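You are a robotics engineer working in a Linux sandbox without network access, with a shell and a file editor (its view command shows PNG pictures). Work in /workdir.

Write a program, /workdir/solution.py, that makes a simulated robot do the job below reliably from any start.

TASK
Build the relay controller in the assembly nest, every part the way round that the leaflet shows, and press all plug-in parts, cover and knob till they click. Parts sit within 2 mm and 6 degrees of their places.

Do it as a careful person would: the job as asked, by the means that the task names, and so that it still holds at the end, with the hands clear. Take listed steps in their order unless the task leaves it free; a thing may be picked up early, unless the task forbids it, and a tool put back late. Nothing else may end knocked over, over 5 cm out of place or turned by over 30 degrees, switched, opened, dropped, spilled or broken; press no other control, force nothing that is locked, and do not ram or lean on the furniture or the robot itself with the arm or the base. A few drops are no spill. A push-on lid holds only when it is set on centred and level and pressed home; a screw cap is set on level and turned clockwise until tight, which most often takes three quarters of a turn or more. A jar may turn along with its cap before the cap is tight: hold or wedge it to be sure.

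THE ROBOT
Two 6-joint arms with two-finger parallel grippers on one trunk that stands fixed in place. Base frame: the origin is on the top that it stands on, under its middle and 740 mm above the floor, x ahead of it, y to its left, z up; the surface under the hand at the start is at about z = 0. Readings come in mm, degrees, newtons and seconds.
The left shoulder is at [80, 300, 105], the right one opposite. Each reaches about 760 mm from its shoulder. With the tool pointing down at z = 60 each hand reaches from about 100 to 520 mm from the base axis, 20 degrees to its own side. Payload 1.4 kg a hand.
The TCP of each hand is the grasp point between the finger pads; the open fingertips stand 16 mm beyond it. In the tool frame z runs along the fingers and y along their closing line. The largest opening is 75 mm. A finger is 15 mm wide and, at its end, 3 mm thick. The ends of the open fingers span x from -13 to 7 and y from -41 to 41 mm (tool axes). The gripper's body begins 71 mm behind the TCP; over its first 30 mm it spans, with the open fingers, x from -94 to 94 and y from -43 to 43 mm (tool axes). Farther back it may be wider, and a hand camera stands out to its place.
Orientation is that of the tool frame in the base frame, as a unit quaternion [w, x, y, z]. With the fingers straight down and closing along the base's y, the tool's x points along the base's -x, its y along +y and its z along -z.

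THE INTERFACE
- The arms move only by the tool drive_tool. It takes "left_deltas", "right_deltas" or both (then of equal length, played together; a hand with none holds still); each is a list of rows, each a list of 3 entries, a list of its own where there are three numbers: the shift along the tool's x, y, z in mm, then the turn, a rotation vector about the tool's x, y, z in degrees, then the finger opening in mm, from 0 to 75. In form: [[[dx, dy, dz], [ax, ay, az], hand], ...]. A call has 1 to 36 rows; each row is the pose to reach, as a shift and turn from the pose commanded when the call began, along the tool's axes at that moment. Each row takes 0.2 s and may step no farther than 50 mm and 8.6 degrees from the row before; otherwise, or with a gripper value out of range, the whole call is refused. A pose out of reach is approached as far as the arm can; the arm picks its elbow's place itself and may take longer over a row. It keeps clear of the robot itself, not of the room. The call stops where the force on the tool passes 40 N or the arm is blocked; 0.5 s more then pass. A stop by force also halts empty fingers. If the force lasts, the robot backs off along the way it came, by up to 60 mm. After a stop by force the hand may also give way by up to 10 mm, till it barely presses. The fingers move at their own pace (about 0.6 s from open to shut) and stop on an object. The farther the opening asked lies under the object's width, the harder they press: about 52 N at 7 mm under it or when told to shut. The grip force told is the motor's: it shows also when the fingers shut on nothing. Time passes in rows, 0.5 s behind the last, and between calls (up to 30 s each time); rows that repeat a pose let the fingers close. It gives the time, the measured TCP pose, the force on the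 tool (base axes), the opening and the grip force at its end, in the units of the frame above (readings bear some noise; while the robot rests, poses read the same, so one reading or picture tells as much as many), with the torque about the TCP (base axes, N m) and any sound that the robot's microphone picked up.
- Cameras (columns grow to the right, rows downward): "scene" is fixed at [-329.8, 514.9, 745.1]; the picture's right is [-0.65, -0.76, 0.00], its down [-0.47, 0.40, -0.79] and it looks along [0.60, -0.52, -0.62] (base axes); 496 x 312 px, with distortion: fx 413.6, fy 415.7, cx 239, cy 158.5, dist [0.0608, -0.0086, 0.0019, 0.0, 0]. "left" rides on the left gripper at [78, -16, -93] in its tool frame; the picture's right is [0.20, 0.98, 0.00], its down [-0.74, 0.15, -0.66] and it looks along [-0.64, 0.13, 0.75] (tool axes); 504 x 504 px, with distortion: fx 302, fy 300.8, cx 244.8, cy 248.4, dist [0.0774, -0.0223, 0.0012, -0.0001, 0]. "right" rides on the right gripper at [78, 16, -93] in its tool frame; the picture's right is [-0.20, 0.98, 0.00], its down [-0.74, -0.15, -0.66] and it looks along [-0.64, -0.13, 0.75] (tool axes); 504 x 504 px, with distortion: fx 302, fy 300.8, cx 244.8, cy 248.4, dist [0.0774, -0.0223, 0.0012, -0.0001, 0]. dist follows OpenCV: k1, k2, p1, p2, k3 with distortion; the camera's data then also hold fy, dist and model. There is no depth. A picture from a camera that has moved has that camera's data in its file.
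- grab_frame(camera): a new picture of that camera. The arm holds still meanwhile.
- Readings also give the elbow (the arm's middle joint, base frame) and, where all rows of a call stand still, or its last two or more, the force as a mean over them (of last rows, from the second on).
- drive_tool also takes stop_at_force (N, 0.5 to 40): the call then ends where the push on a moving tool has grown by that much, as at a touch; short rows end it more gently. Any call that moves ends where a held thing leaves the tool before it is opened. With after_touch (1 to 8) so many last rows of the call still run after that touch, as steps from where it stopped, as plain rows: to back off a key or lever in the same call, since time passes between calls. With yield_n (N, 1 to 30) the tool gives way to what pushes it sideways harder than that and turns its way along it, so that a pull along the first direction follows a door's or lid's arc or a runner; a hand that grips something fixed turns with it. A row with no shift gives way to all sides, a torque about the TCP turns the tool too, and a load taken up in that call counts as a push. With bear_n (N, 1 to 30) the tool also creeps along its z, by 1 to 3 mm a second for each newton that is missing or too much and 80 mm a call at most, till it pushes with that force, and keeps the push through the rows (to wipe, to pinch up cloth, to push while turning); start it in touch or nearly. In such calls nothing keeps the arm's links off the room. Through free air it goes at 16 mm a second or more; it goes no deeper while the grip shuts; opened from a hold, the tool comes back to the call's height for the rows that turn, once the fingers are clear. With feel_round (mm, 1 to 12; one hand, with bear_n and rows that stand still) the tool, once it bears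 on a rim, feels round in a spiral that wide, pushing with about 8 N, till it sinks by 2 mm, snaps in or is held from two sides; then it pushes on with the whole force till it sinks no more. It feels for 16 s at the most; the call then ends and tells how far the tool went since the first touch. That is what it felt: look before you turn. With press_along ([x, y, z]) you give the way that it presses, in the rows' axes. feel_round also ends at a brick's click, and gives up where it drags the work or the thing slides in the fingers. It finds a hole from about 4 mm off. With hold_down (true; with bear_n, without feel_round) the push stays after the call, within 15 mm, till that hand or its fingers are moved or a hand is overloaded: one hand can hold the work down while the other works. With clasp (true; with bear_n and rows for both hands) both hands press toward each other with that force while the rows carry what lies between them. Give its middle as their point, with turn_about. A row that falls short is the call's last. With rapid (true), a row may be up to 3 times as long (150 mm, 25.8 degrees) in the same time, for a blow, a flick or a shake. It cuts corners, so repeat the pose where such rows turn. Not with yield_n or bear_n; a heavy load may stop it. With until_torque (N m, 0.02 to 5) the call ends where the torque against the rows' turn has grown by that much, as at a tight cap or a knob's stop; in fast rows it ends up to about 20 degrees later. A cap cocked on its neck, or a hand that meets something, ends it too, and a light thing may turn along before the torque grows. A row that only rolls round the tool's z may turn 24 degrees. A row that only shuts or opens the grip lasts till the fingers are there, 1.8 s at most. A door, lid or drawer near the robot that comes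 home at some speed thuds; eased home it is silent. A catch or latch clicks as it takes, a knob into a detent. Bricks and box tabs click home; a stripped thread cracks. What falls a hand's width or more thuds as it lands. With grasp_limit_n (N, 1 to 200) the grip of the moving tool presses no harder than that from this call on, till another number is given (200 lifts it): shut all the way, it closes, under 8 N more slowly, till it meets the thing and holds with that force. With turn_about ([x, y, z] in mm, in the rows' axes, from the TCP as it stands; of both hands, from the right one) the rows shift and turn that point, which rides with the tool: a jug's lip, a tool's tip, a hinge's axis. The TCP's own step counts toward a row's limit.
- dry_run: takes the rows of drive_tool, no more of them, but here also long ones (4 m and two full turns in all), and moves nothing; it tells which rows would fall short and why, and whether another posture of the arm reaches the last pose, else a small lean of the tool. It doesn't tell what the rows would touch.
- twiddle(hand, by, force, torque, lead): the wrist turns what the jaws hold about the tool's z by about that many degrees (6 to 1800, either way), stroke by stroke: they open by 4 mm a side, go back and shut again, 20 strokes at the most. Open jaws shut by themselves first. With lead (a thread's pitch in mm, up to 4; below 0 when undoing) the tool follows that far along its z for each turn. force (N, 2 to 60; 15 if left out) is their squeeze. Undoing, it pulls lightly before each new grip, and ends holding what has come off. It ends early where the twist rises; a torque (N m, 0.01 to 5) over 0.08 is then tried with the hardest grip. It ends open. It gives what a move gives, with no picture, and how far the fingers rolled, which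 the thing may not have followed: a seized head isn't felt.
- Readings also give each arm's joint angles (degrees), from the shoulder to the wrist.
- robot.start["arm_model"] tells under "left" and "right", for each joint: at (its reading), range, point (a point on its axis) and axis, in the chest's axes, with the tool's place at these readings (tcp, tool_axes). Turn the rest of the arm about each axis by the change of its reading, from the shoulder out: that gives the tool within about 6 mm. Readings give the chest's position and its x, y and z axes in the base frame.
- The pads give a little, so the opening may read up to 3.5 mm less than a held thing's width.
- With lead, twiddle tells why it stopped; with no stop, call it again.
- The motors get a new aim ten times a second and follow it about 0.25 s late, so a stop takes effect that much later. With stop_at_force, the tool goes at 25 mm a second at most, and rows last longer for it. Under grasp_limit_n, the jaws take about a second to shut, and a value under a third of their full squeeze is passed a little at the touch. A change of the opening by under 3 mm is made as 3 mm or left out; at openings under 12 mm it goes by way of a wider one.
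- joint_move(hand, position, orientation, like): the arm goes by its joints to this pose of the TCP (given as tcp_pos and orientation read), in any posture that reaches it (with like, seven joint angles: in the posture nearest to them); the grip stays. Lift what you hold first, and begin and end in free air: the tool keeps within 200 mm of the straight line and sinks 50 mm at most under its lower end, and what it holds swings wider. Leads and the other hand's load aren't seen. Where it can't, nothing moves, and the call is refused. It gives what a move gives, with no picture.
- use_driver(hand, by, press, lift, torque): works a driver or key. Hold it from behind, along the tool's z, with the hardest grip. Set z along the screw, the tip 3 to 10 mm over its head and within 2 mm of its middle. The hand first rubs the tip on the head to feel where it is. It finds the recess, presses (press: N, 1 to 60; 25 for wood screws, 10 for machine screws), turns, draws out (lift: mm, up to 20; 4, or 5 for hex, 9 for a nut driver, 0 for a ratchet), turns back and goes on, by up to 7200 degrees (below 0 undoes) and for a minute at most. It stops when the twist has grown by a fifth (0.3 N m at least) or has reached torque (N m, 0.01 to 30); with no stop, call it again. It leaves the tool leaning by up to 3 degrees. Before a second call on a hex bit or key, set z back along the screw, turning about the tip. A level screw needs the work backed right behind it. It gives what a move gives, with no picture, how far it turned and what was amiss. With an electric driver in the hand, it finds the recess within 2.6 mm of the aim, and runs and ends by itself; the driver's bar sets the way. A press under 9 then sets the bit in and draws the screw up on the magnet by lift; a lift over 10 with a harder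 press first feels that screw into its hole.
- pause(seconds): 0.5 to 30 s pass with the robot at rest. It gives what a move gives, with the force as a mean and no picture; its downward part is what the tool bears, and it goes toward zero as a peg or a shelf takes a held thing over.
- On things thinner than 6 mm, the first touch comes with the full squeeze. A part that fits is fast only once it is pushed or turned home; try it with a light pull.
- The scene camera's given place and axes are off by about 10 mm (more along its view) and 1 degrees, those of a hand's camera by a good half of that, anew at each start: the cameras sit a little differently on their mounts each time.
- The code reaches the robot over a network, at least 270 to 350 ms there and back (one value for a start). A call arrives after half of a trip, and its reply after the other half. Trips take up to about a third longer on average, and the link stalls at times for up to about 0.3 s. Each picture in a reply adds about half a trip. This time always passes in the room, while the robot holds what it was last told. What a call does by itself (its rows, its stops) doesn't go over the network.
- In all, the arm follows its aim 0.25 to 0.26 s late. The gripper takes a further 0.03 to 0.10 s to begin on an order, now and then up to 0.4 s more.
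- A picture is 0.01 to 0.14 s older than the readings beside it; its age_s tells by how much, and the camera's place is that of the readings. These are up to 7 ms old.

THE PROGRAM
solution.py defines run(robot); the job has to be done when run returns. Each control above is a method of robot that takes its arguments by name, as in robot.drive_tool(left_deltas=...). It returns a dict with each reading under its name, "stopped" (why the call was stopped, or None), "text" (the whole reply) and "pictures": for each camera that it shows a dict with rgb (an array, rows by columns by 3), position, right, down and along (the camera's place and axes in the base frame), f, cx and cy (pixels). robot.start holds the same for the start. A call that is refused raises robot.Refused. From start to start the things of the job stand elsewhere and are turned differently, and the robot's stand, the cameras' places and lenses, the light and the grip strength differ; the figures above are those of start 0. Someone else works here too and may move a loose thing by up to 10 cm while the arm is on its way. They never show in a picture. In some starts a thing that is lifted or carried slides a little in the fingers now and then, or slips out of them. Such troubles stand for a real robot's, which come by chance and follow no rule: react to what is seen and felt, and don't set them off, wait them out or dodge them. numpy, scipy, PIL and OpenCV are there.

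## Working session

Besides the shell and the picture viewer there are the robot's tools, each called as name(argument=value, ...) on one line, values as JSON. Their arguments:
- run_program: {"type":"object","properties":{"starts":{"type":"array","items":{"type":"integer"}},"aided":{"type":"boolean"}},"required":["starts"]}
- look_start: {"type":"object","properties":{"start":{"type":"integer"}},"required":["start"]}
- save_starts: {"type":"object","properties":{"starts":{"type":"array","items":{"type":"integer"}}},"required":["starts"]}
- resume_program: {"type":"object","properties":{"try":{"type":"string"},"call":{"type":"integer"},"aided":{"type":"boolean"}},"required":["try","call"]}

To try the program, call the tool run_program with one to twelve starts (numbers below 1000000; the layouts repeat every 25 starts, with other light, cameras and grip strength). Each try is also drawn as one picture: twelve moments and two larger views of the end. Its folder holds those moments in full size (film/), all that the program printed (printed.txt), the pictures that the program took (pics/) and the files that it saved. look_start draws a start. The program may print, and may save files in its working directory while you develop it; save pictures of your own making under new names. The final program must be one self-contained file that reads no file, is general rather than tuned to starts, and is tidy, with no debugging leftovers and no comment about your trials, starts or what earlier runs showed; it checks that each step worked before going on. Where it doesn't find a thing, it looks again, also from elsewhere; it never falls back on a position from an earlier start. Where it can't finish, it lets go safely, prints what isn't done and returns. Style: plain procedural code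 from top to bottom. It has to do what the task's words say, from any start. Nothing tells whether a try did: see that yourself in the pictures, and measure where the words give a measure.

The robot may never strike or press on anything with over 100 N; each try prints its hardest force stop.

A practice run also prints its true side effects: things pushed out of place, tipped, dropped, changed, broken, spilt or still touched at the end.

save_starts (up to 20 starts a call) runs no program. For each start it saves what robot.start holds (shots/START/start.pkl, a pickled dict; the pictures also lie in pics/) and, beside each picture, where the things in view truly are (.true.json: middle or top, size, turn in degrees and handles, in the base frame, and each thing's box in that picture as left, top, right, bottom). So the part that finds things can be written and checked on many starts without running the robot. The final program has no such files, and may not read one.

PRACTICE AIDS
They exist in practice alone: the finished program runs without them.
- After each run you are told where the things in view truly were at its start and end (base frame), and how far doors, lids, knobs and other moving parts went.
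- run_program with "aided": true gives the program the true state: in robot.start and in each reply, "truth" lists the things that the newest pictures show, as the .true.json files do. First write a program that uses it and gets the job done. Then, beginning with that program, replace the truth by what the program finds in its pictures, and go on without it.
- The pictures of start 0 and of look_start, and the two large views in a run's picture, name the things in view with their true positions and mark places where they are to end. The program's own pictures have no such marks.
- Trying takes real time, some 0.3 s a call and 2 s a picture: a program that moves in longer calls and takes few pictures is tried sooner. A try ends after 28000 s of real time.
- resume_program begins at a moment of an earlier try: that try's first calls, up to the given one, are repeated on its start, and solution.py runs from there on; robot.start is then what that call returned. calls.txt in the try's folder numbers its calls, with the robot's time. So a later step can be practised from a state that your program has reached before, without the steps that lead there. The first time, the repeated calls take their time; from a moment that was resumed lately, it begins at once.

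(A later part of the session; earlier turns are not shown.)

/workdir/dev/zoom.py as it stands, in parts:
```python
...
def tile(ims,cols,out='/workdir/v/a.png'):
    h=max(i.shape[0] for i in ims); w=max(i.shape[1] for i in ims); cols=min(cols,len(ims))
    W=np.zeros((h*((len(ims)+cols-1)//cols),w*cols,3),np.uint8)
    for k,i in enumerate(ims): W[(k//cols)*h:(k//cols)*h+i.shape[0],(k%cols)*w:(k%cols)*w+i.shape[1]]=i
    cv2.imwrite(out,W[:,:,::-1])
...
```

```bash
cd /workdir/dev; cat m_nest.py m_finger.py m_small.py m_big.py m_board2.py m_board.py cal.py; cat /tmp/b.py; python -c "
import pickle
for f in ['nest2','finger2','small2','big','board2']:
    p=pickle.load(open(f+'.pkl','rb'))
    print(f, type(p))
    def show(p):
        if isinstance(p,dict): return {k:show(v) for k,v in p.items()}
        if isinstance(p,(tuple,list)): return [show(v) for v in p][:3]
        try: return round(float(p),2)
        except: return type(p).__name__
    print(str(show(p))[:1200])
"
```

```text
from vis0 import *
DK=(40,44,55); AL=(190,190,188); YE=(225,195,20)
def nest(p):
    g=lambda *k:[p[i] for i in k]
    L,W,H,h,yi,yo,xs,xe,xi,xo,c,cz,yg,ye=g('L','W','H','h','yi','yo','xs','xe','xi','xo','c','cz','yg','ye')
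    S=[(boxp(-L+p['dx'],L+p['dx'],-W,W,H-.1,H),AL),(boxp(-p['m0'],-p['m1'],-p['mw'],p['mw'],H-.05,H+.05),YE),(boxp(-p['lx'],p['lx'],-p['l0'],-p['l1'],H-.05,H+.05),(235,235,235))]
    prof=lambda a,b:[(a,H),(b,H),(b,H+h),(a+c,H+h),(a,H+h-cz)]
    for sx in(-1,1):
        for sy in(-1,1):
            S.append(([(sx*x,sy*y,z) for x in(xs,xe) for y,z in prof(yi,yo)],DK))
    S.append(([(x,y,z) for y in(-ye,ye) for x,z in prof(xi,xo)],DK))
    for sy in(-1,1): S.append(([(-x,sy*y,z) for y in(yg,ye) for x,z in prof(xi,xo)],DK))
    return S
NP=dict(L=123,W=44,H=8,h=7,yi=28.6,yo=36,xs=66,xe=110,xi=102.6,xo=110,c=2.5,cz=3.5,yg=10,ye=28.6,dx=0,m0=119,m1=109,mw=8,lx=25,l0=42,l1=32)
NP.update(L=124.5,W=44.7,h=7.2,xs=62,xe=109.8,xo=109.8,m0=122.8,m1=113,lx=32,l0=44.6,l1=34.8,c=2.5,cz=4)
from vis0 import *
FC=(35,38,40)
FP=dict(xf=6.7,zt=16,zk=-12.3,zq=-50,gs=1.0)
SEC=[(-4.4,.1,2.4),(-6,0,3),(-18.1,0.1,5.4),(-29.1,.8,7.6),(-44.7,1.9,14.9),(-68,3.3,23.5),(-94,4.5,25)]
for k,(a,i,o) in enumerate(SEC): FP.update({f'a{k}':a,f'i{k}':i,f'o{k}':o})
def fingers(p,gap):
    z=[p['zt'],14,0,p['zk'],-30,p['zq'],-62]; S=[]
    for s in(-1,1):
        sec=[[(x,s*(gap*p['gs']/2+y),z[k]) for x in(p[f'a{k}'],p['xf']-.5*(k==0)) for y in(p[f'i{k}'],p[f'o{k}'])] for k in range(7)]
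        S+=[(sec[k]+sec[k+1],FC) for k in range(6)]
    return S
USE=lambda P:(P[:,2]>-46)&(P[:,0]>-42)
def fmodel(p,g):
    m=model(fingers(p,g),.7); m['use']=USE(m['P']); return m
if __name__=='__main__':
    from zoom import *; import pickle
    np.set_printoptions(precision=2,suppress=True,linewidth=200)
    P=pics(8); V=[]; _,poses=pickle.load(open('finger.pkl','rb'))
    for i in (5,7,9,11,17,19,21,23):
        p=P[i]; h=p['hand']; g=p['reply'][h+'_finger_gap']; V.append(dict(pic=p,key=h,arg=g))
    for i in (30,32,34,36,38,40,42):
        p=P[i]; g=p['reply']['left_finger_gap']; V.append(dict(pic=p,key=i,arg=g)); poses[i]=poses[i]@pose(p=(0,0,-.6))
    for h in SIDE: poses[h]=poses[h]@pose(p=(0,0,-.6))
    free=[k for k in FP if k not in('xf','zt','i1','gs','a6','i6','o6','zq','i0','o0','a0')]
    par=bundle2(fingers,FP,free,V,poses,sigs=(2,1.5,1.2,.8,.6,.6),onlyhue=True,ground=(150,170,160),use=USE,psig=5)
    for h in SIDE: print(h,(inv(MOUNT[h])@inv(poses[h]))[:3,3],rv(inv(MOUNT[h])@inv(poses[h])))
    pickle.dump((par,poses),open('finger2.pkl','wb'))
    ims=[]
    for v in [V[k] for k in(0,3,4,7,8,10,11,12)]:
        T=poses[v['key']]; u=project(v['pic'],xf(T,np.array([[0,v['arg']/2,8.]])))[0].astype(int)
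        ims.append(overlay(v['pic'],[(fmodel(par,v['arg']),T)],box=np.r_[u-25,u+25],s=8,gamma=.5))
    tile(ims,4)
    m=fmodel(par,75); R=[]
    for n in list(range(27))+[50]:
        st=pickle.load(open(f'/workdir/shots/{n}/start.pkl','rb'))
        for h in SIDE:
            T,q=multi(st['pictures'][h],m,inv(MOUNT[h]),8,5,.4,sigs=(12,8,5,3,1.5,.8))
            R.append(np.r_[(inv(T))[:3,3]-MOUNT[h][:3,3],rv(inv(MOUNT[h])@inv(T)),q])
    R=np.array(R); print(np.sort(R[:,6])); R=R[R[:,6]>.4]; print(len(R),R.mean(0),R.std(0),np.abs(R).max(0))
from vis0 import *
STEEL=(175,185,185)
def prong(x,y,a,b,z1,ca,cb,cz): return boxp(x-a,x+a,y-b,y+b,cz,z1)+boxp(x-a+ca,x+a-ca,y-b+cb,y+b-cb,0,0)
def relay(p,col=(225,200,25)):
    S=[(boxp(-p['a'],p['a'],-p['b'],p['b'],p['z0'],p['z1']),col)]
    S+=[(prong(0,p[k],p['pa'],p['pb'],p['z0']+.1,1,.4,1.5),STEEL) for k in('y1','y2','y3')]
    S.append((boxp(-p['sa'],p['sa'],p['s0'],p['s1'],p['z1']-.1,p['z1']+.05),(215,220,225)))
    return S
RP=dict(a=6.5,b=14.5,z0=8,z1=30,y1=-10,y2=3,y3=10,pa=3.5,pb=.7,sa=6,s0=-13.5,s1=-8)
def fuse(p,col=(175,25,20)):
    return [(boxp(-p['a'],p['a'],-p['b'],p['b'],p['z0'],p['z1']),col)]+[(prong(0,s*p['y'],p['pa'],p['pb'],p['z0']+.1,1,.4,1.5),STEEL) for s in(-1,1)]
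UP=dict(a=5,b=16,z0=7,z1=27,y=10,pa=2.5,pb=.7)
def plug(p,arg):
    col,n=arg
    S=[(boxp(-p['a'],p['a'],-p['b'],p['b'],p['z0'],p['z1']),col)]
    S+=[(prong(0,(p[i]+p[j])/2,p['pa'],(p[j]-p[i])/2,p['z0']+.1,p['ca'],p['cb'],p['cz']),col) for i,j in(('y0','y1'),('y2','y3'))]
    for k in range(n):
        y=(k-(n-1)/2)*p['wp']; S.append((boxp(p['a']-.1,p['a']+.05,y-p['wb'],y+p['wb'],p['w0'],p['w1']),(25,28,30)))
        S.append((cylp(0,y,p['sr'],p['z1']-.1,p['z1']+.2,10),STEEL))
    return S
OP=dict(a=6.5,b=12,z0=9,z1=27,pa=3.5,y0=-10,y1=-4,y2=-.5,y3=10,ca=1,cb=.5,cz=2,wp=7.5,wb=2.4,w0=16.5,w1=20.5,sr=2.6)
GP=dict(OP,b=15.5,y0=-13.5,y1=-7,y2=-3.5,y3=13.5)
def display(p,arg=None):
    S=[(boxp(-p['a'],p['a'],-p['b'],p['b'],p['z0'],p['z1']),(25,125,90)),(boxp(-p['da'],p['da'],p['d0'],p['d1'],p['z1'],p['dz']),(190,192,198)),
       (boxp(-p['da']+.2,p['da']-.2,p['d0']+.2,p['d1']-.2,p['dz']-.1,p['dz']+.05),(45,42,50)),
       (boxp(-p['ea'],p['ea'],p['ey']-p['ea'],p['ey']+p['ea'],p['z1'],p['ez']),(70,90,80)),(cylp(0,p['ey'],p['r'],p['ez'],p['sz'],12),(175,180,185))]
    S+=[(boxp(s*p['px']-.5,s*p['px']+.5,-p['pb'],p['pb'],0,p['z0']),(45,70,30)) for s in(-1,1)]
    return S
DP=dict(a=20,b=22,z0=8,z1=9.6,da=17,d0=5,d1=20,dz=21,ea=6,ey=-12,ez=15.5,r=3,sz=35,px=14,pb=12)
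def knob(p,arg=None): return [(cylp(0,0,p['r'],0,p['h'],20),(18,28,30)),(cylp(0,0,p['ri'],p['h']-.1,p['h']+.1,20),(220,220,225))]
KP=dict(r=9.8,h=16,ri=7.8)
def search(pic,m,centre,Rs,h):
    best=(None,-1); C=cam7(pic)
    for R in Rs:
        for dp in [(0,0,0)]:
            W=pose(R,np.array(centre)-R@[0,0,h/2]+dp); T,q=fit(pic,m,inv(C)@W,sigs=(12,8,5,3,1.5,.8))
            if q>best[1]: best=(C@T,q)
    return best
if __name__=='__main__':
    from zoom import *; import pickle,sys
    np.set_printoptions(precision=2,suppress=True,linewidth=200)
    P=pics(8); lie=[rz(np.radians(a))@ry(s*np.pi/2) for a in range(0,360,15) for s in(-1,1)]; st=[rz(np.radians(a)) for a in range(0,360,15)]
    out={}; ims=[]
    for name,fn,par,arg,groups,fixed in (
        ('relay',relay,RP,(225,200,25),[((393,7,7),lie,30,(52,48,56,60,64)),((411,-112,7),lie,30,(68,72,76,80))],('b','z1')),
        ('fuse',fuse,UP,(175,25,20),[((311,-173,23),st,27,(88,84,92,96))],('b','z1')),
        ('orange',plug,OP,((220,130,25),3),[((461,-321,7),lie,27,(119,123,127,131,135))],('b','z1')),
        ('green',plug,GP,((55,185,105),4),[((175,-241,7),lie,27,(107,100,111,115))],('b','z1','wp','wb','w0','w1')),
        ('display',display,DP,None,[((401,-479,18),st,35,(155,139,143,147,151))],('b','z0')),
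        ('knob',knob,KP,None,[((128,-157,8),st[:1],16,(163,159,167))],('h',))):
        m=model(fn(par,arg),.5); V=[]; poses={}
        for c,Rs,h,ids in groups:
            W,q=search(P[ids[0]],m,c,Rs,h); print(name,q,xf(W,np.array([0,0,h/2])),'x',W[:3,0],'z',W[:3,2])
            for i in ids:
                poses[i],q=multi(P[i],m,inv(cam7(P[i]))@W,12,2,2); V.append(dict(pic=P[i],key=i,arg=arg))
        par=bundle2(fn,par,[k for k in par if k not in fixed],V,poses,psig=1.5,ground=(130,180,165)); out[name]=(par,poses)
        ims+=[overlay(v['pic'],[(model(fn(par,arg),.5),poses[v['key']])],s=395,gamma=.7) for v in V[:2]]
    pickle.dump(out,open('small.pkl','wb')); tile(ims,4)
from vis0 import *
from m_board import frame
PALE=(195,198,196); DG=(60,65,75)
def cover(p,arg=None):
    S=[(boxp(-p['L'],p['L'],-p['W'],p['W'],0,p['h']),PALE),(boxp(-p['m0'],p['m1'],-p['W'],p['W'],0,p['H']),PALE)]
    top=lambda x0,x1,y0,y1,z,c:(boxp(x0,x1,y0,y1,z-.1,z+.05),c)
    S+=[top(p['l0'],p['l1'],p['l2'],p['l3'],p['H'],(35,90,160)),top(p['w0'],p['w1'],p['w2'],p['w3'],p['H'],(70,45,50)),(cylp(p['hx'],p['hy'],p['hr'],p['H']-.1,p['H']+.05,16),(40,45,45))]
    S+=[top(p['o0'],p['o1'],-p['ob'],p['ob'],p['h'],(30,45,40)),top(-p['o1'],-p['o0'],-p['gb'],p['gb'],p['h'],(30,45,40))]
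    S+=[(boxp(p['v0']+k*p['vp']-p['va'],p['v0']+k*p['vp']+p['va'],-p['W']-.05,p['W']+.05,p['z0'],p['z1']),(25,32,35)) for k in range(9)]
    return S
CP=dict(L=102,W=28,h=13.5,H=39,m0=74,m1=74,l0=-67,l1=22,l2=-22,l3=22,w0=31,w1=66,w2=1.5,w3=21,hx=48.5,hy=-12,hr=5,o0=81,o1=95,ob=14,gb=17.5,v0=-64,vp=6.2,va=1,z0=18,z1=30)
def base(p,arg=None):
    L,W=p['L'],p['W']; S=[(boxp(-L,L,-W,W,0,p['f']),DG)]+frame(0,0,L,W,L-p['i'],W-p['i'],0,p['h'],DG)
    prof=[(p['o'],p['h']),(p['o'],p['c']),(p['t'],p['H']),(p['i'],p['H']),(p['i'],p['h'])]
    for s in(-1,1):
        S.append(([(x*(L-p['o']),s*(W-d),z) for x in(-1,1) for d,z in prof],DG)); S.append(([(s*(L-d),y*(W-p['i']),z) for y in(-1,1) for d,z in prof],DG))
    S+=[(boxp(x-p['ra'],x+p['ra'],-W+p['i']-.1,W-p['i']+.1,1,p['rz']),DG) for x in(-p['r1'],-p['r0'],p['r0'],p['r1'])]
    S+=[(cylp(s*p['r1'],p['py'],p['pr'],1,p['pz'],8)+[(s*p['r1'],p['py'],p['pt'])],(50,55,65)) for s in(-1,1)]
    S.append((boxp(-p['tx'],-L,-p['tb'],p['tb'],p['t0'],p['t1']),(225,195,20)))
    return S
AP=dict(L=102,W=28,f=2,h=8,i=5,o=2.6,c=11.5,t=4.3,H=14,ra=4,rz=4,r0=25,r1=75,py=-17,pr=2,pz=8,pt=11,tx=111,tb=8,t0=1,t1=6)
if __name__=='__main__':
    from zoom import *; import pickle
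    np.set_printoptions(precision=2,suppress=True,linewidth=200)
    P=pics(7); P8=pics(8); T201,T185=pickle.load(open('/tmp/t.pkl','rb')); out={}; ims=[]
    for name,fn,par,W,pp,fixed in (('cover',cover,CP,pose(rz(np.radians(41)),(552,211,0)),[P[i] for i in(201,205,209,213)],('L',)),
        ('base',base,AP,pose(rz(np.radians(46)),(167,86,0)),[P[i] for i in(185,189,193,197,128,132,136)]+[P8[i] for i in(172,176,180,184)],('L',))):
        m=model(fn(par)); V=[]; poses={}
        for i,p in enumerate(pp):
            poses[i],q=multi(p,m,inv(cam7(p))@W,20,4,1); V.append(dict(pic=p,key=i))
        par=bundle2(fn,par,[k for k in par if k not in fixed],V,poses,psig=2,sigs=(3,2,1.5,1.2,.8,.6),ground=(130,180,165)); out[name]=(par,poses)
        ims+=[overlay(v['pic'],[(model(fn(par)),poses[v['key']])],s=790,gamma=.9 if name=='cover' else .5) for v in ([V[0],V[3]] if name=='cover' else [V[0],V[7],V[8],V[5]])]
    ims=[i[:520] for i in ims]
    pickle.dump(out,open('big.pkl','wb')); tile(ims,2)
from vis0 import *
from m_board import frame,BL,BK,GR,OR,HO
def rim(x,a,b,w,z0,z1,col):
    S=[]
    for s in(-1,1):
        S.append(([(x+s*(a-d),y,z) for y in(-b,b) for d,z in((0,z0),(w,z0),(w,z1-w),(.3,z1),(0,z1))],col))
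        S.append(([(x+u,s*(b-d),z) for u in(-a,a) for d,z in((0,z0),(w,z0),(w,z1-w),(.3,z1),(0,z1))],col))
    return S
def board(p,arg=None):
    t=p['t']; S=[(boxp(-96,96,-p['W'],p['W'],t-.1,t),BL)]
    for k,c in(('g',GR),('o',OR)):
        S.append((boxp(p[k+'x']-p['ha'],p[k+'x']+p['ha'],-p[k+'b'],p[k+'b'],t,p['hz']),c))
    for k in range(3):
        x=p['rx']+k*p['rp']; S.append((boxp(x-p['ra'],x+p['ra'],-p['rb'],p['rb'],t,p['rf']),BK))
        S+=rim(x,p['ra'],p['rb'],2.2,p['rf'],p['rz'],BK)
        for y in('s1','s2','s3'): S.append((boxp(x-p['sa'],x+p['sa'],p[y]-p['sb'],p[y]+p['sb'],t,p['rf']+.05),HO))
    x=p['fx']; S.append((boxp(x-p['fa'],x+p['fa'],-p['fb'],p['fb'],t,p['rf']),BK))
    S+=rim(x,p['fa'],p['fb'],2.2,p['rf'],p['rz'],BK)
    for y in(-1,1): S.append((boxp(x-p['fsa'],x+p['fsa'],y*p['f2']-p['sb'],y*p['f2']+p['sb'],t,p['rf']+.05),HO))
    S.append((boxp(p['tx']-p['ta'],p['tx']+p['ta'],-p['tb'],p['tb'],t,p['tz']),(40,44,50)))
    for k in'12': S.append((boxp(p['d'+k]-p['da'],p['d'+k]+p['da'],-p['db'],p['db'],t,p['dz']),BK))
    return S
BP=dict(t=1.6,W=22,gx=-88,ox=88,ha=6,gb=16,ob=12.5,hz=18,rx=-59,rp=18,ra=9,rb=17.2,rf=8,rz=11.4,sa=4,sb=1.2,s1=-10,s2=3,s3=10,fx=-6.5,fa=7.3,fb=18.8,fsa=3.3,f2=10,tx=14.3,ta=10.7,tb=13.6,tz=26.6,d1=34,d2=62,da=3.5,db=15,dz=22)
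if __name__=='__main__':
    from zoom import *; import pickle
    np.set_printoptions(precision=2,suppress=True,linewidth=200)
    P=pics(7); B=pickle.load(open('board.pkl','rb'))[1]; print(B[0] if not isinstance(B[0],dict) else B[0].keys())
    ids=[116,120,124,141,145,149,153,157,161,165,169,173,177,181]; m=model(board(BP)); V=[]; poses={}
    for i in ids:
        T,q=multi(P[i],m,inv(cam7(P[i]))@pose(rz(-np.pi/2),(350,210,0)),25,4,1)
        if q>.55: poses[i]=T; V.append(dict(pic=P[i],key=i))
    par=bundle2(board,BP,[k for k in BP if k not in('t',)],V,poses,psig=.5,sigs=(1.2,.8,.6,.6),ground=(130,180,165)); print(list(poses))
    pickle.dump((par,poses),open('board2.pkl','wb'))
    top=[i for i in poses if abs(inv(poses[i])[1,3])<60 and inv(poses[i])[2,3]>120]; print(top)
    ims=[ortho([(P[i],poses[i]) for i in top],(-100,100,-24,24),z,8,.45) for z in(1.6,8,18)]
    ims.append(np.hstack([overlay(P[i],[(model(board(par)),poses[i])],box=np.array([50,10,450,210]),s=2,gamma=.5) for i in (145,169)]))
    cv2.imwrite('/workdir/v/a.png',np.vstack(ims)[...,::-1])
from vis0 import *
BL=(20,60,110); BK=(30,33,38); GR=(40,150,80); OR=(225,125,25); HO=(5,5,5); GY=(60,64,72)
def frame(x,y,a,b,ia,ib,z0,z1,col):
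    return [(boxp(x-a,x-ia,y-b,y+b,z0,z1),col),(boxp(x+ia,x+a,y-b,y+b,z0,z1),col),(boxp(x-ia,x+ia,y-b,y-ib,z0,z1),col),(boxp(x-ia,x+ia,y+ib,y+b,z0,z1),col)]
def board(p):
    t=p['t']; S=[(boxp(-96,96,-p['W'],p['W'],t-.1,t),BL)]
    for k,c in(('g',GR),('o',OR)):
        S+=frame(p[k+'x'],p[k+'y'],p['ha'],p[k+'b'],p['hia'],p[k+'b']-p['ha']+p['hia'],t,p['hz'],c)
        S.append((boxp(p[k+'x']-p['hia'],p[k+'x']+p['hia'],p[k+'d']-p['hd'],p[k+'d']+p['hd'],t,p['hz']-.5),c))
    for k in range(3):
        x=p['rx']+k*p['rp']; S.append((boxp(x-p['ra'],x+p['ra'],p['ry']-p['rb'],p['ry']+p['rb'],t,p['rf']),BK))
        S+=frame(x,p['ry'],p['ra'],p['rb'],p['ra']-p['rw'],p['rb']-p['rw'],p['rf'],p['rz'],BK)
        for y in('s1','s2','s3'): S.append((boxp(x-p['sa'],x+p['sa'],p[y]-p['sb'],p[y]+p['sb'],t,p['rf']+.05),HO))
    x=p['fx']; S.append((boxp(x-p['fa'],x+p['fa'],p['fy']-p['fb'],p['fy']+p['fb'],t,p['ff']),BK))
    S+=frame(x,p['fy'],p['fa'],p['fb'],p['fa']-p['rw'],p['fb']-p['rw'],p['ff'],p['fz'],BK)
    for y in('f1','f2'): S.append((boxp(x-p['fsa'],x+p['fsa'],p[y]-p['sb'],p[y]+p['sb'],t,p['ff']+.05),HO))
    S.append((boxp(p['tx']-p['ta'],p['tx']+p['ta'],p['ty']-p['tb'],p['ty']+p['tb'],t,p['tz']),(40,44,50)))
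    for k in'12':
        S.append((boxp(p['d'+k]-p['da'],p['d'+k]+p['da'],p['dy'+k]-p['db'+k],p['dy'+k]+p['db'+k],t,p['dz']),BK))
    return S
BP=dict(t=1.6,W=22,gx=-88.5,gy=0,ox=86,oy=0,ha=6,hia=4.2,gb=15,ob=13,hz=18,gd=5,od=-3,hd=.8,rx=-59.2,rp=17.3,ra=8.6,rb=17,ry=0,rf=7,rz=9,rw=1.5,sa=3.3,sb=1.3,s1=-10.6,s2=2.6,s3=9.5,
 fx=-7.4,fy=0,fa=7.2,fb=18.6,ff=7,fz=9,fsa=2.8,f1=-11,f2=11,tx=14.5,ty=0,ta=10.5,tb=13.4,tz=26.6,d1=33.7,d2=61.4,dy1=0,dy2=0,da=3.3,db1=14.7,db2=14.7,dz=22)
from vis0 import *; from zoom import *; import pickle
from scipy.optimize import least_squares
import m_nest,m_big,m_board2,m_small,m_finger
np.set_printoptions(precision=2,suppress=True,linewidth=200)
def info(p,m,T):
    S=samples(p,[(m,T)],0); measure(p,S,2); J=jac(p,S,m,T); tg,w=assign(S,np.zeros(len(J)),.6); return J.T@(J*w[:,None])
if __name__=='__main__':
    O=[dict(o,obj='nest',hand='right') for o in pickle.load(open('obs9.pkl','rb')) if o['name'] in('pose','settled','above')]
    P=pics(7); P8=pics(8)
    def add(obj,p,m,T): O.append(dict(obj=obj,hand=p['hand'],T=T,H=info(p,m,T),C=campose(p),r=p['reply']))
    m=model(m_nest.nest(pickle.load(open('nest2.pkl','rb'))[0]))
    for i in P:
        if i>=217:
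            T,q=multi(P[i],m,inv(cam7(P[i]))@pose(rz(-np.pi/2),(302,-70,0)),5,3,1)
            if q>.7: add('nest',P[i],m,T)
    par,poses=pickle.load(open('board2.pkl','rb')); m=model(m_board2.board(par))
    for i,T in poses.items():
        if i!=157: add('board',P[i],m,T)
    B=pickle.load(open('big.pkl','rb'))
    par,poses=B['cover']; m=model(m_big.cover(par))
    for k,i in enumerate((201,205,209,213)): add('cover',P[i],m,poses[k])
    par,poses=B['base']; m=model(m_big.base(par))
    for k,p in enumerate([P[i] for i in(185,189,193,197,128,132,136)]+[P8[i] for i in(172,176,180,184)]):
        if k not in(6,8): add('base',p,m,poses[k])
    par,poses=pickle.load(open('small2.pkl','rb'))['display']; m=model(m_small.display(par))
    for i,T in poses.items(): add('display',P8[i],m,T)
    pickle.dump(O,open('obsall.pkl','wb')); print(len(O))
import sys; sys.path.insert(0,'/workdir/dev')
from cal import *
np.set_printoptions(precision=3,suppress=True,linewidth=200)
L=log(9); P=pics(9); print(P[90]['position'],P[90]['right'],P[90]['along'],P[90]['reply']['right_tcp_pos'],P[90]['reply']['right_orientation'])
cmd=None
for i,(n,k,r) in enumerate(L):
    if n=='joint_move' and k['hand']=='right':
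        w,x,y,z=k['orientation']; cmd=pose(Rot.from_quat([x,y,z,w]).as_matrix(),k['position'])
    if n=='drive_tool' and cmd is not None:
        d=k['right_deltas'][-1]; cmd=cmd@twist(np.r_[d[0],np.radians(d[1])])
        if r['stopped']: cmd=tcp(r,'right')
    if n=='grab_frame' and i>=80:
        q=ik('right',campose(P[i])@inv(MOUNT['right'])); qc=ik('right',cmd); q2=ik('right',tcp(P[i]['reply'],'right'))
        if i==80: q0=qc
        print(i,k['name'],'cmd',np.degrees(qc-q0),'q',np.degrees(q-q0),'err',np.degrees(q-qc))
nest2 <class 'tuple'>
[{'L': 124.7, 'W': 44.79, 'H': 8.0, 'h': 7.27, 'yi': 28.57, 'yo': 35.98, 'xs': 62.13, 'xe': 109.98, 'xi': 102.6, 'xo': 109.95, 'c': 2.43, 'cz': 2.54, 'yg': 10.09, 'ye': 28.6, 'dx': 0.0, 'm0': 123.05, 'm1': 113.13, 'mw': 7.94, 'lx': 32.15, 'l0': 44.8, 'l1': 34.81}, [[[7.0, 217.0], 'ndarray'], [[7.0, 221.0], 'ndarray'], [[7.0, 225.0], 'ndarray']]]
finger2 <class 'tuple'>
[{'xf': 6.7, 'zt': 16.0, 'zk': -11.54, 'zq': -50.0, 'gs': 1.0, 'a0': -4.4, 'i0': 0.1, 'o0': 2.4, 'a1': -6.0, 'i1': 0.0, 'o1': 3.1, 'a2': -18.64, 'i2': 0.11, 'o2': 5.54, 'a3': -28.91, 'i3': 0.83, 'o3': 7.63, 'a4': -45.58, 'i4': 1.93, 'o4': 15.37, 'a5': -68.0, 'i5': 3.12, 'o5': 23.77, 'a6': -94.0, 'i6': 4.5, 'o6': 25.0}, {'left': 'ndarray', 'right': 'ndarray', 30: 'ndarray', 32: 'ndarray', 34: 'ndarray', 36: 'ndarray', 38: 'ndarray', 40: 'ndarray', 42: 'ndarray'}]
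small2 <class 'dict'>
{'relay': [{'a': 6.21, 'b': 14.5, 'z0': 6.04, 'z1': 30.0, 'y1': -10.07, 'y2': 3.08, 'y3': 10.18, 'pa': 3.59, 'pb': 0.77, 'sa': 6.24, 's0': -13.51, 's1': -8.01}, {52: 'ndarray', 48: 'ndarray', 56: 'ndarray', 60: 'ndarray', 64: 'ndarray', 68: 'ndarray', 72: 'ndarray', 76: 'ndarray', 80: 'ndarray'}], 'fuse': [{'a': 4.7, 'b': 16.0, 'z0': 5.67, 'z1': 27.0, 'y': 10.3, 'pa': 3.05, 'pb': 0.45}, {88: 'ndarray', 84: 'ndarray', 92: 'ndarray', 96: 'ndarray'}], 'orange': [{'a': 6.53, 'b': 12.0, 'z0': 8.13, 'z1': 27.0, 'pa': 3.1, 'y0': -10.04, 'y1': -3.7, 'y2': -0.63, 'y3': 9.74, 'ca': 0.62, 'cb': 0.43, 'cz': 0.84, 'wp': 7.72, 'wb': 2.6, 'w0': 15.38, 'w1': 19.91, 'sr': 2.8}, {119: 'ndarray', 123: 'ndarray', 127: 'ndarray', 131: 'ndarray', 135: 'ndarray'}], 'green': [{'a': 6.24, 'b': 15.5, 'z0': 8.31, 'z1': 27.0, 'pa': 2.78, 'y0': -13.23, 'y1': -6.89, 'y2': -3.94, 'y3': 13.53, 'ca': 0.59, 'cb': 0.83, 'cz': 1.62, 'wp': 7.5, 'wb': 2.4, 'w0': 16.5, 'w1': 20.5, 'sr': 1.13}, {107: 'ndarray', 100: 'ndarray', 111: 'ndarray', 115: 'ndarray'}], 'display': [{'a': 20.13, 'b': 22.0, 'z0': 8.0, 'z1': 9.63, 'da': 15.81, 'd0': 3.07, 'd1': 18.78, 'dz': 20.28, 'ea': 5.98, 'ey': -11.94, 'ez': 15.22, 'r': 2.39, 'sz
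big <class 'dict'>
{'cover': [{'L': 102.0, 'W': 27.98, 'h': 13.75, 'H': 38.29, 'm0': 72.9, 'm1': 73.13, 'l0': -65.82, 'l1': 22.1, 'l2': -22.0, 'l3': 21.88, 'w0': 30.32, 'w1': 66.2, 'w2': 0.63, 'w3': 20.58, 'hx': 48.03, 'hy': -12.05, 'hr': 5.31, 'o0': 80.62, 'o1': 95.23, 'ob': 17.24, 'gb': 17.29, 'v0': -62.78, 'vp': 5.99, 'va': 0.97, 'z0': 16.8, 'z1': 29.73}, {0: 'ndarray', 1: 'ndarray', 2: 'ndarray', 3: 'ndarray'}], 'base': [{'L': 102.0, 'W': 27.97, 'f': 2.0, 'h': 8.12, 'i': 5.02, 'o': 2.93, 'c': 11.75, 't': 5.04, 'H': 13.23, 'ra': 4.04, 'rz': 5.22, 'r0': 25.01, 'r1': 74.0, 'py': -16.04, 'pr': 2.02, 'pz': 9.58, 'pt': 12.03, 'tx': 110.65, 'tb': 7.71, 't0': 0.26, 't1': 5.42}, {0: 'ndarray', 1: 'ndarray', 2: 'ndarray', 3: 'ndarray', 4: 'ndarray', 5: 'ndarray', 6: 'ndarray', 7: 'ndarray', 8: 'ndarray', 9: 'ndarray', 10: 'ndarray'}]}
board2 <class 'tuple'>
[{'t': 1.6, 'W': 21.99, 'gx': -87.94, 'ox': 87.58, 'ha': 6.01, 'gb': 16.0, 'ob': 12.48, 'hz': 17.93, 'rx': -58.46, 'rp': 18.01, 'ra': 9.21, 'rb': 17.27, 'rf': 8.05, 'rz': 11.32, 'sa': 4.63, 'sb': 1.19, 's1': -10.01, 's2': 2.93, 's3': 9.89, 'fx': -6.55, 'fa': 7.27, 'fb': 18.77, 'fsa': 2.97, 'f2': 9.97, 'tx': 14.18, 'ta': 10.79, 'tb': 13.68, 'tz': 26.25, 'd1': 33.69, 'd2': 61.67, 'da': 3.5, 'db': 14.95, 'dz': 21.88}, {116: 'ndarray', 120: 'ndarray', 124: 'ndarray', 141: 'ndarray', 145: 'ndarray', 149: 'ndarray', 153: 'ndarray', 157: 'ndarray', 161: 'ndarray', 165: 'ndarray', 169: 'ndarray', 173: 'ndarray', 177: 'ndarray', 181: 'ndarray'}]
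```

View /workdir/start0/pics/000_scene.png

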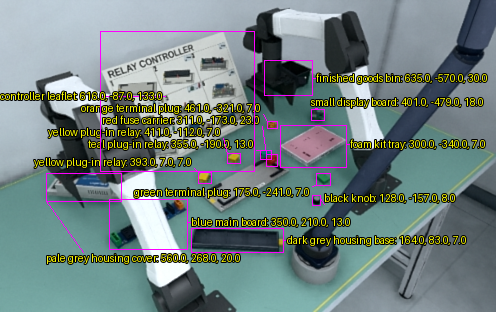

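```bash
cd /workdir; python - <<'E'
import json,glob
d=json.load(open('shots/0/pics/000_scene.true.json')) if glob.glob('shots/0/pics/000_scene.true.json') else None
print(glob.glob('shots/0/pics/*'))
print(json.dumps(d)[:2500])
E
cat runs/010*/calls.txt | head -5; ls runs
```

```text
['shots/0/pics/000_scene.png', 'shots/0/pics/000_left.json', 'shots/0/pics/000_left.png', 'shots/0/pics/000_scene.json', 'shots/0/pics/000_scene.true.json', 'shots/0/pics/000_right.true.json', 'shots/0/pics/000_right.png', 'shots/0/pics/000_left.true.json', 'shots/0/pics/000_right.json']
{"time_s": 0.0, "things": [{"name": "dark grey housing base", "centre": [164.0, 83.0, 7.0], "size": [213.0, 56.0, 14.0], "yaw": 46.0, "tilt": 0, "foot_top_z": [0.0, 14.0], "box": [191, 228, 283, 252]}, {"name": "blue main board", "centre": [350.0, 210.0, 13.0], "size": [192.0, 44.0, 27.0], "yaw": -90.0, "tilt": 0, "foot_top_z": [0.0, 27.0], "box": [109, 199, 187, 249]}, {"name": "yellow plug-in relay", "centre": [393.0, 7.0, 7.0], "size": [13.0, 29.0, 30.0], "yaw": -144.0, "tilt": 90, "foot_top_z": [0.0, 13.0], "box": [198, 172, 211, 183]}, {"name": "teal plug-in relay", "centre": [355.0, -190.0, 13.0], "size": [13.0, 29.0, 30.0], "yaw": 0.0, "tilt": 76, "foot_top_z": [-1.0, 27.0], "box": [260, 150, 271, 159]}, {"name": "yellow plug-in relay", "centre": [411.0, -112.0, 7.0], "size": [13.0, 29.0, 30.0], "yaw": 19.0, "tilt": 90, "foot_top_z": [0.0, 13.0], "box": [227, 153, 240, 163]}, {"name": "red fuse carrier", "centre": [311.0, -173.0, 23.0], "size": [10.0, 32.0, 27.0], "yaw": 170.0, "tilt": 8, "foot_top_z": [7.0, 39.0], "box": [266, 154, 277, 166]}, {"name": "green terminal plug", "centre": [175.0, -241.0, 7.0], "size": [13.0, 31.0, 27.0], "yaw": -100.0, "tilt": 90, "foot_top_z": [0.0, 13.0], "box": [316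, 173, 330, 185]}, {"name": "orange terminal plug", "centre": [461.0, -321.0, 7.0], "size": [13.0, 24.0, 27.0], "yaw": 106.0, "tilt": 90, "foot_top_z": [0.0, 13.0], "box": [267, 121, 277, 128]}, {"name": "small display board", "centre": [401.0, -479.0, 18.0], "size": [40.0, 44.0, 35.0], "yaw": -52.0, "tilt": 0, "foot_top_z": [0.0, 35.0], "box": [311, 109, 324, 120]}, {"name": "pale grey housing cover", "centre": [560.0, 268.0, 20.0], "size": [204.0, 56.0, 39.0], "yaw": 42.0, "tilt": 0, "foot_top_z": [0.0, 39.0], "box": [46, 173, 121, 201]}, {"name": "black knob", "centre": [128.0, -157.0, 8.0], "size": [20.0, 20.0, 16.0], "yaw": 67.0, "tilt": 0, "foot_top_z": [0.0, 16.0], "box": [312, 195, 320, 205]}, {"name": "foam kit tray", "centre": [300.0, -340.0, 7.0], "size": [176.0, 112.0, 14.0], "yaw": -90.0, "tilt": 0, "foot_top_z": [0.0, 14.0], "box": [280, 125, 346, 167]}, {"name": "controller leaflet", "centre": [616.0, -87.0, 133.0], "size": [420.0, 193.0, 265.0], "yaw": -89.0, "tilt": 0, "foot_top_z": [0.0, 265.0], "box": [100, 31, 254, 171]}, {"name": "finished goods bin", "centre": [635.0, -570.0, 30.0], "size": [150.0, 110.0, 60.0], "yaw": -90.0, "tilt": 0, "foot_top_z": [0.0, 60.0], "box": [264, 60, 312, 95]}]}
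1 1.3 s joint_move
2 2.7 s drive_tool
3 4.1 s drive_tool
4 5.6 s drive_tool
5 7.0 s drive_tool
002_start1
004_start0
005_start0
006_start0
007_start25
008_start25
009_start25
010_start25
010_start31
```

```bash
cd /workdir; cat > dev/lay.py <<'E'
import json,glob,numpy as np
SH={'dark grey housing base':'base','blue main board':'board','yellow plug-in relay':'yellow','teal plug-in relay':'teal','red fuse carrier':'fuse','green terminal plug':'green','orange terminal plug':'orange','small display board':'display','pale grey housing cover':'cover','black knob':'knob','foam kit tray':'tray','controller leaflet':'leaflet','finished goods bin':'bin'}
def things(n):
    out={}
    for f in sorted(glob.glob(f'/workdir/shots/{n}/pics/*.true.json')):
        for t in json.load(open(f))['things']:
            out[(SH.get(t['name'],t['name']),)+tuple(t['centre'])]=t
    return [(k[0],t) for k,t in out.items()]
E
cd dev; python - <<'E'
from lay import *
import cv2
S=0.42; ims=[]
col=dict(base=(60,60,60),board=(20,60,200),yellow=(220,200,0),teal=(0,170,170),fuse=(220,0,0),green=(0,200,0),orange=(255,130,0),display=(0,110,70),cover=(150,150,150),knob=(0,0,0),tray=(255,150,190),leaflet=(200,180,120),bin=(100,0,100))
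for n in range(25):
    im=np.full((380,640,3),255,np.uint8)
    P=lambda x,y:(int(320-y*S),int(365-x*S))
    cv2.circle(im,P(0,0),int(50*S),(0,0,0),1)
    for s in(-1,1): cv2.circle(im,P(60,300*s),int(45*S),(0,0,0),1); cv2.circle(im,P(60,300*s),int(520*S),(200,200,200),1)
    for k,t in things(n):
        c=t['centre']; a=np.radians(t['yaw']); sx,sy=t['size'][:2]
        if max(sx,sy)<50: sx=sy=26
        pts=[P(c[0]+np.cos(a)*u*sx/2-np.sin(a)*v*sy/2,c[1]+np.sin(a)*u*sx/2+np.cos(a)*v*sy/2) for u,v in((1,1),(1,-1),(-1,-1),(-1,1))]
        if k in('leaflet','tray','bin'): cv2.polylines(im,[np.array(pts)],True,col[k],2)
        else: cv2.fillPoly(im,[np.array(pts)],col[k])
        if k not in('leaflet','tray','bin') and (t['tilt'] not in(0,90) or t['foot_top_z'][0]>1): cv2.circle(im,P(*c[:2]),12,(255,0,255),1)
    cv2.putText(im,str(n),(5,25),0,.9,(0,0,0),2); cv2.rectangle(im,(0,0),(639,379),(0,0,0),1); ims.append(im)
from zoom import tile
tile(ims[:12],3,'/workdir/v/a.png'); tile(ims[12:],3,'/workdir/v/b.png')
for n in range(25):
    print(n,[(k,t['tilt'],t['foot_top_z']) for k,t in things(n) if k not in('leaflet','tray','bin') and not((t['tilt']==90 and k in('yellow','teal','fuse','green','orange') or t['tilt']==0 and k in('base','board','cover','knob','display')) and t['foot_top_z'][0]<1)], 'missing',set(SH.values())-{k for k,t in things(n)})
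E
```

```text
Traceback (most recent call last):
  File "<stdin>", line 15, in <module>
KeyError: 'rework bin'
```

View /workdir/v/a.png

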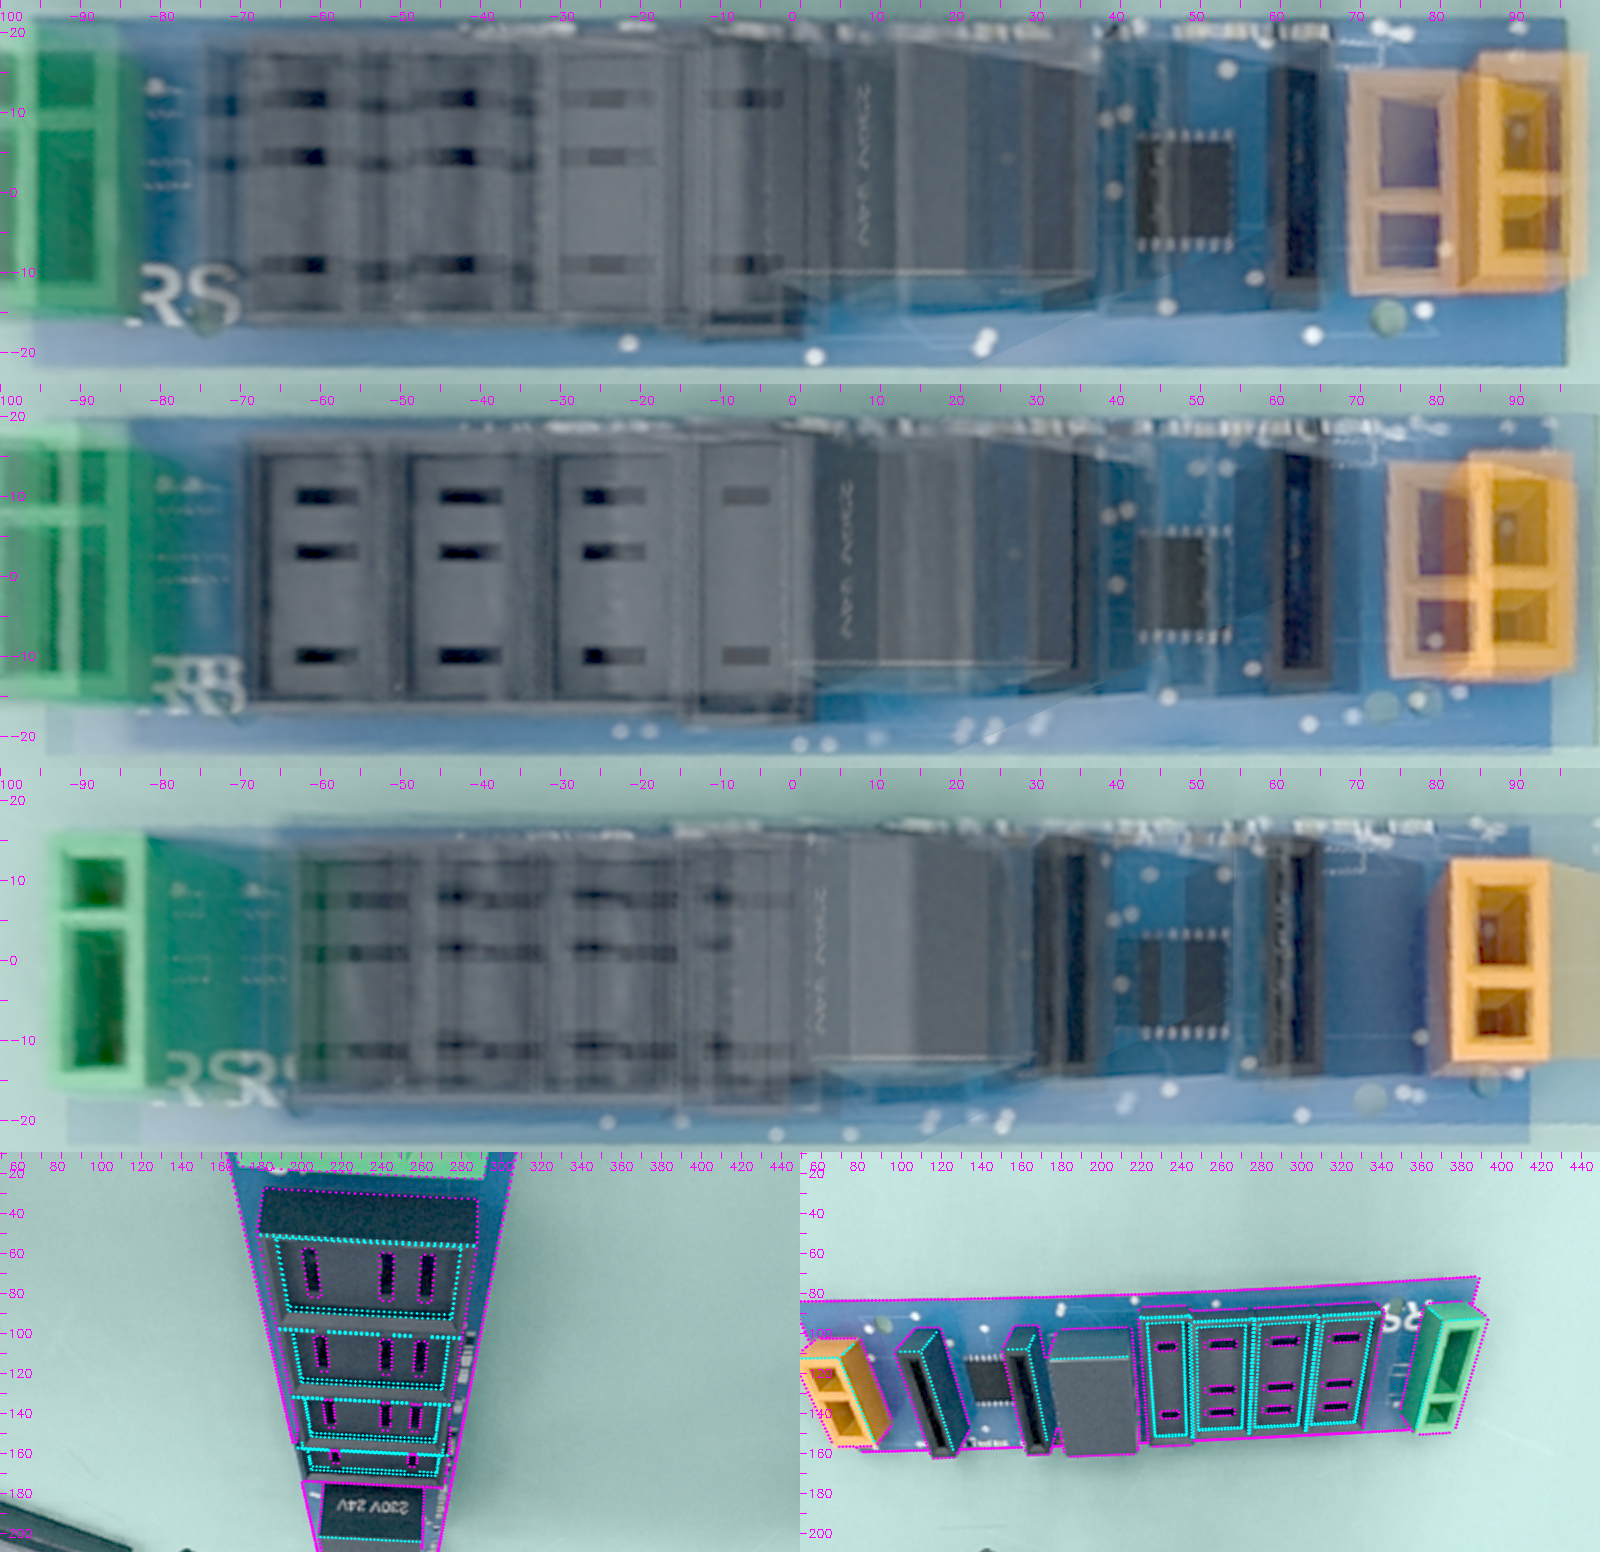

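View /workdir/v/b.png

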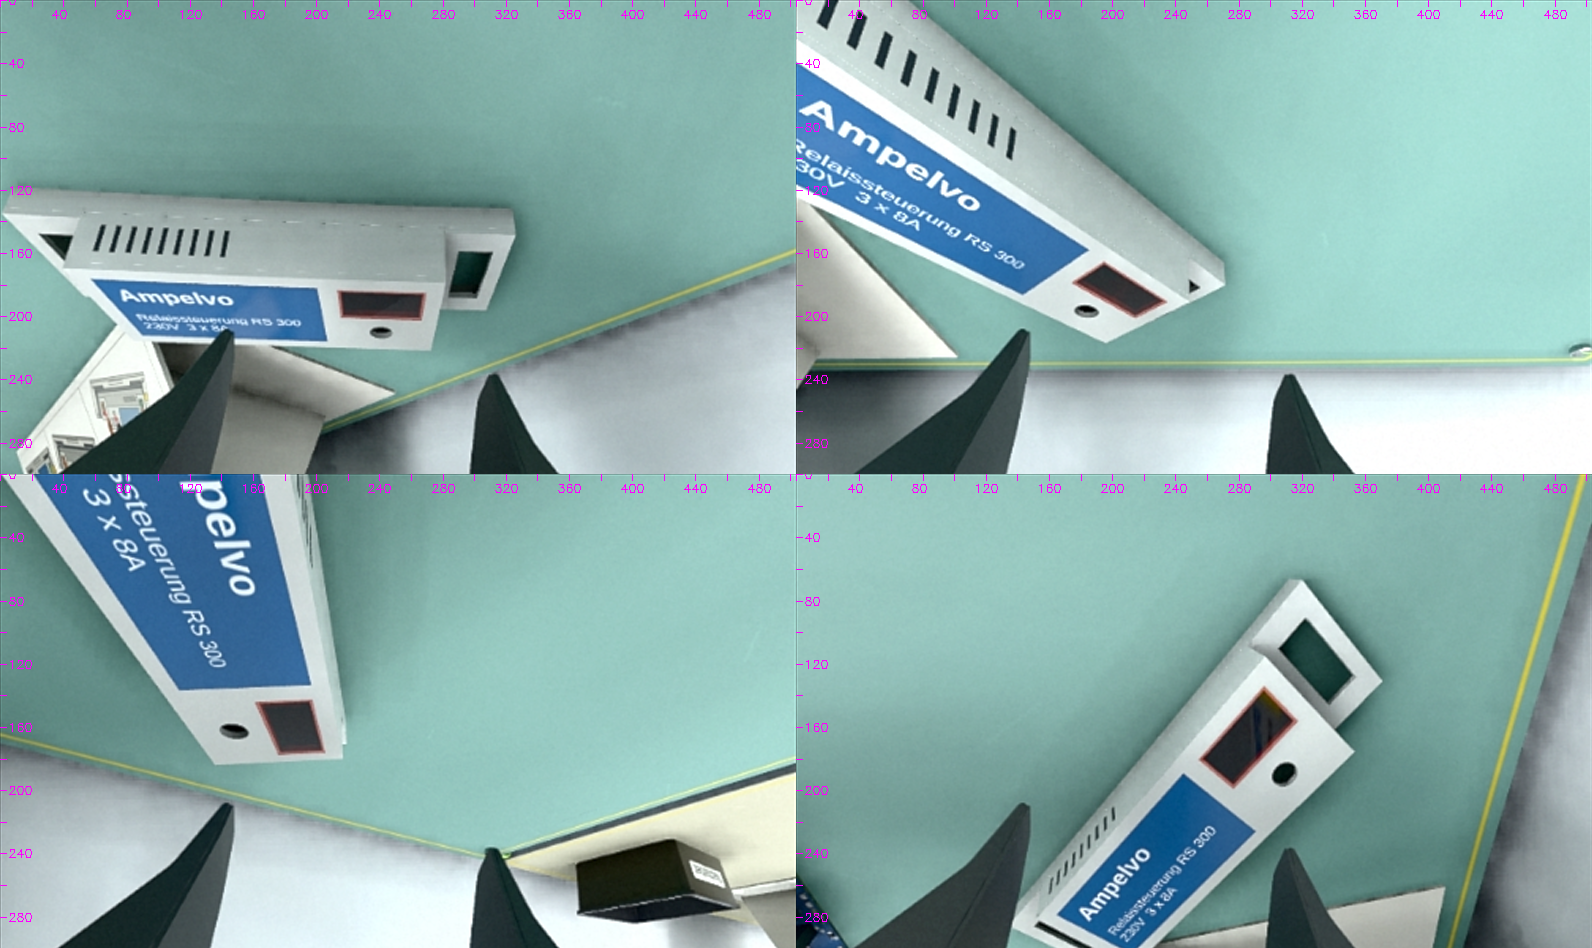

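```bash
cd /workdir/dev; cat > /tmp/lay.py <<'E'
import sys; sys.path.insert(0,'/workdir/dev')
from lay import *
import cv2
S=0.36; ims=[]
col=dict(base=(60,60,60),board=(20,60,200),yellow=(220,200,0),teal=(0,170,170),fuse=(220,0,0),green=(0,200,0),orange=(255,130,0),display=(0,110,70),cover=(150,150,150),knob=(0,0,0),tray=(255,150,190),leaflet=(200,180,120),bin=(100,0,100))
parts=list(col)[:10]; names=set()
for n in range(25):
    im=np.full((340,500,3),255,np.uint8)
    P=lambda x,y:(int(250-y*S),int(315-x*S))
    cv2.circle(im,P(0,0),int(50*S),(0,0,0),1)
    for s in(-1,1): cv2.circle(im,P(60,300*s),int(45*S),(0,0,0),1); cv2.circle(im,P(60,300*s),int(520*S),(200,200,200),1)
    for k,t in things(n):
        names.add((k,tuple(t['size'])))
        c=t['centre']; a=np.radians(t['yaw']); sx,sy=t['size'][:2]
        if max(sx,sy)<50: sx=sy=26
        pts=[P(c[0]+np.cos(a)*u*sx/2-np.sin(a)*v*sy/2,c[1]+np.sin(a)*u*sx/2+np.cos(a)*v*sy/2) for u,v in((1,1),(1,-1),(-1,-1),(-1,1))]
        if k not in parts: cv2.polylines(im,[np.array(pts)],True,col.get(k,(100,0,100)),2)
        else: cv2.fillPoly(im,[np.array(pts)],col[k])
        if k in parts and (t['tilt'] not in(0,90) or t['foot_top_z'][0]>1): cv2.circle(im,P(*c[:2]),11,(255,0,255),1)
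    cv2.putText(im,str(n),(5,25),0,.9,(0,0,0),2); cv2.rectangle(im,(0,0),(499,339),(0,0,0),1); ims.append(im)
from zoom import tile
tile(ims[:12],4,'/workdir/v/a.png'); tile(ims[12:],4,'/workdir/v/b.png')
print(sorted(names))
for n in range(25):
    print(n,[(k,t['tilt'],t['foot_top_z']) for k,t in things(n) if k in parts and not((t['tilt']==90 and k in('yellow','teal','fuse','green','orange') or t['tilt']==0 and k in('base','board','cover','knob','display')) and t['foot_top_z'][0]<1)], 'missing',set(parts)-{k for k,t in things(n)})
E
python /tmp/lay.py
```

```text
[('base', (213.0, 56.0, 14.0)), ('bin', (150.0, 110.0, 60.0)), ('board', (192.0, 44.0, 27.0)), ('cover', (204.0, 56.0, 39.0)), ('display', (40.0, 44.0, 35.0)), ('fuse', (10.0, 32.0, 27.0)), ('green', (13.0, 31.0, 27.0)), ('knob', (20.0, 20.0, 16.0)), ('leaflet', (420.0, 193.0, 265.0)), ('orange', (13.0, 24.0, 27.0)), ('rework bin', (150.0, 110.0, 60.0)), ('teal', (13.0, 29.0, 30.0)), ('tray', (176.0, 112.0, 14.0)), ('yellow', (13.0, 29.0, 30.0))]
0 [('teal', 76, [-1.0, 27.0]), ('fuse', 8, [7.0, 39.0])] missing set()
1 [] missing {'green'}
2 [('teal', 90, [8.0, 21.0]), ('yellow', 106, [0.0, 25.0])] missing set()
3 [('yellow', 104, [0.0, 25.0]), ('fuse', 90, [8.0, 18.0])] missing set()
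4 [] missing {'fuse'}
5 [('teal', 86, [0.0, 23.0]), ('fuse', 90, [8.0, 18.0])] missing set()
6 [] missing set()
7 [] missing set()
8 [('yellow', 90, [8.0, 21.0]), ('teal', 106, [0.0, 24.0])] missing set()
9 [('yellow', 90, [8.0, 21.0])] missing set()
10 [('yellow', 90, [8.0, 21.0]), ('teal', 109, [0.0, 24.0])] missing {'fuse'}
11 [] missing set()
12 [('teal', 8, [7.0, 41.0])] missing set()
13 [('fuse', 90, [8.0, 18.0])] missing set()
14 [('yellow', 111, [0.0, 26.0])] missing set()
15 [] missing set()
16 [] missing set()
17 [('yellow', 90, [8.0, 21.0])] missing set()
18 [] missing set()
19 [('teal', 84, [-1.0, 22.0])] missing set()
20 [] missing {'teal'}
21 [] missing {'teal'}
22 [] missing set()
23 [('fuse', 90, [8.0, 18.0])] missing set()
24 [('yellow', 90, [8.0, 21.0])] missing set()
```

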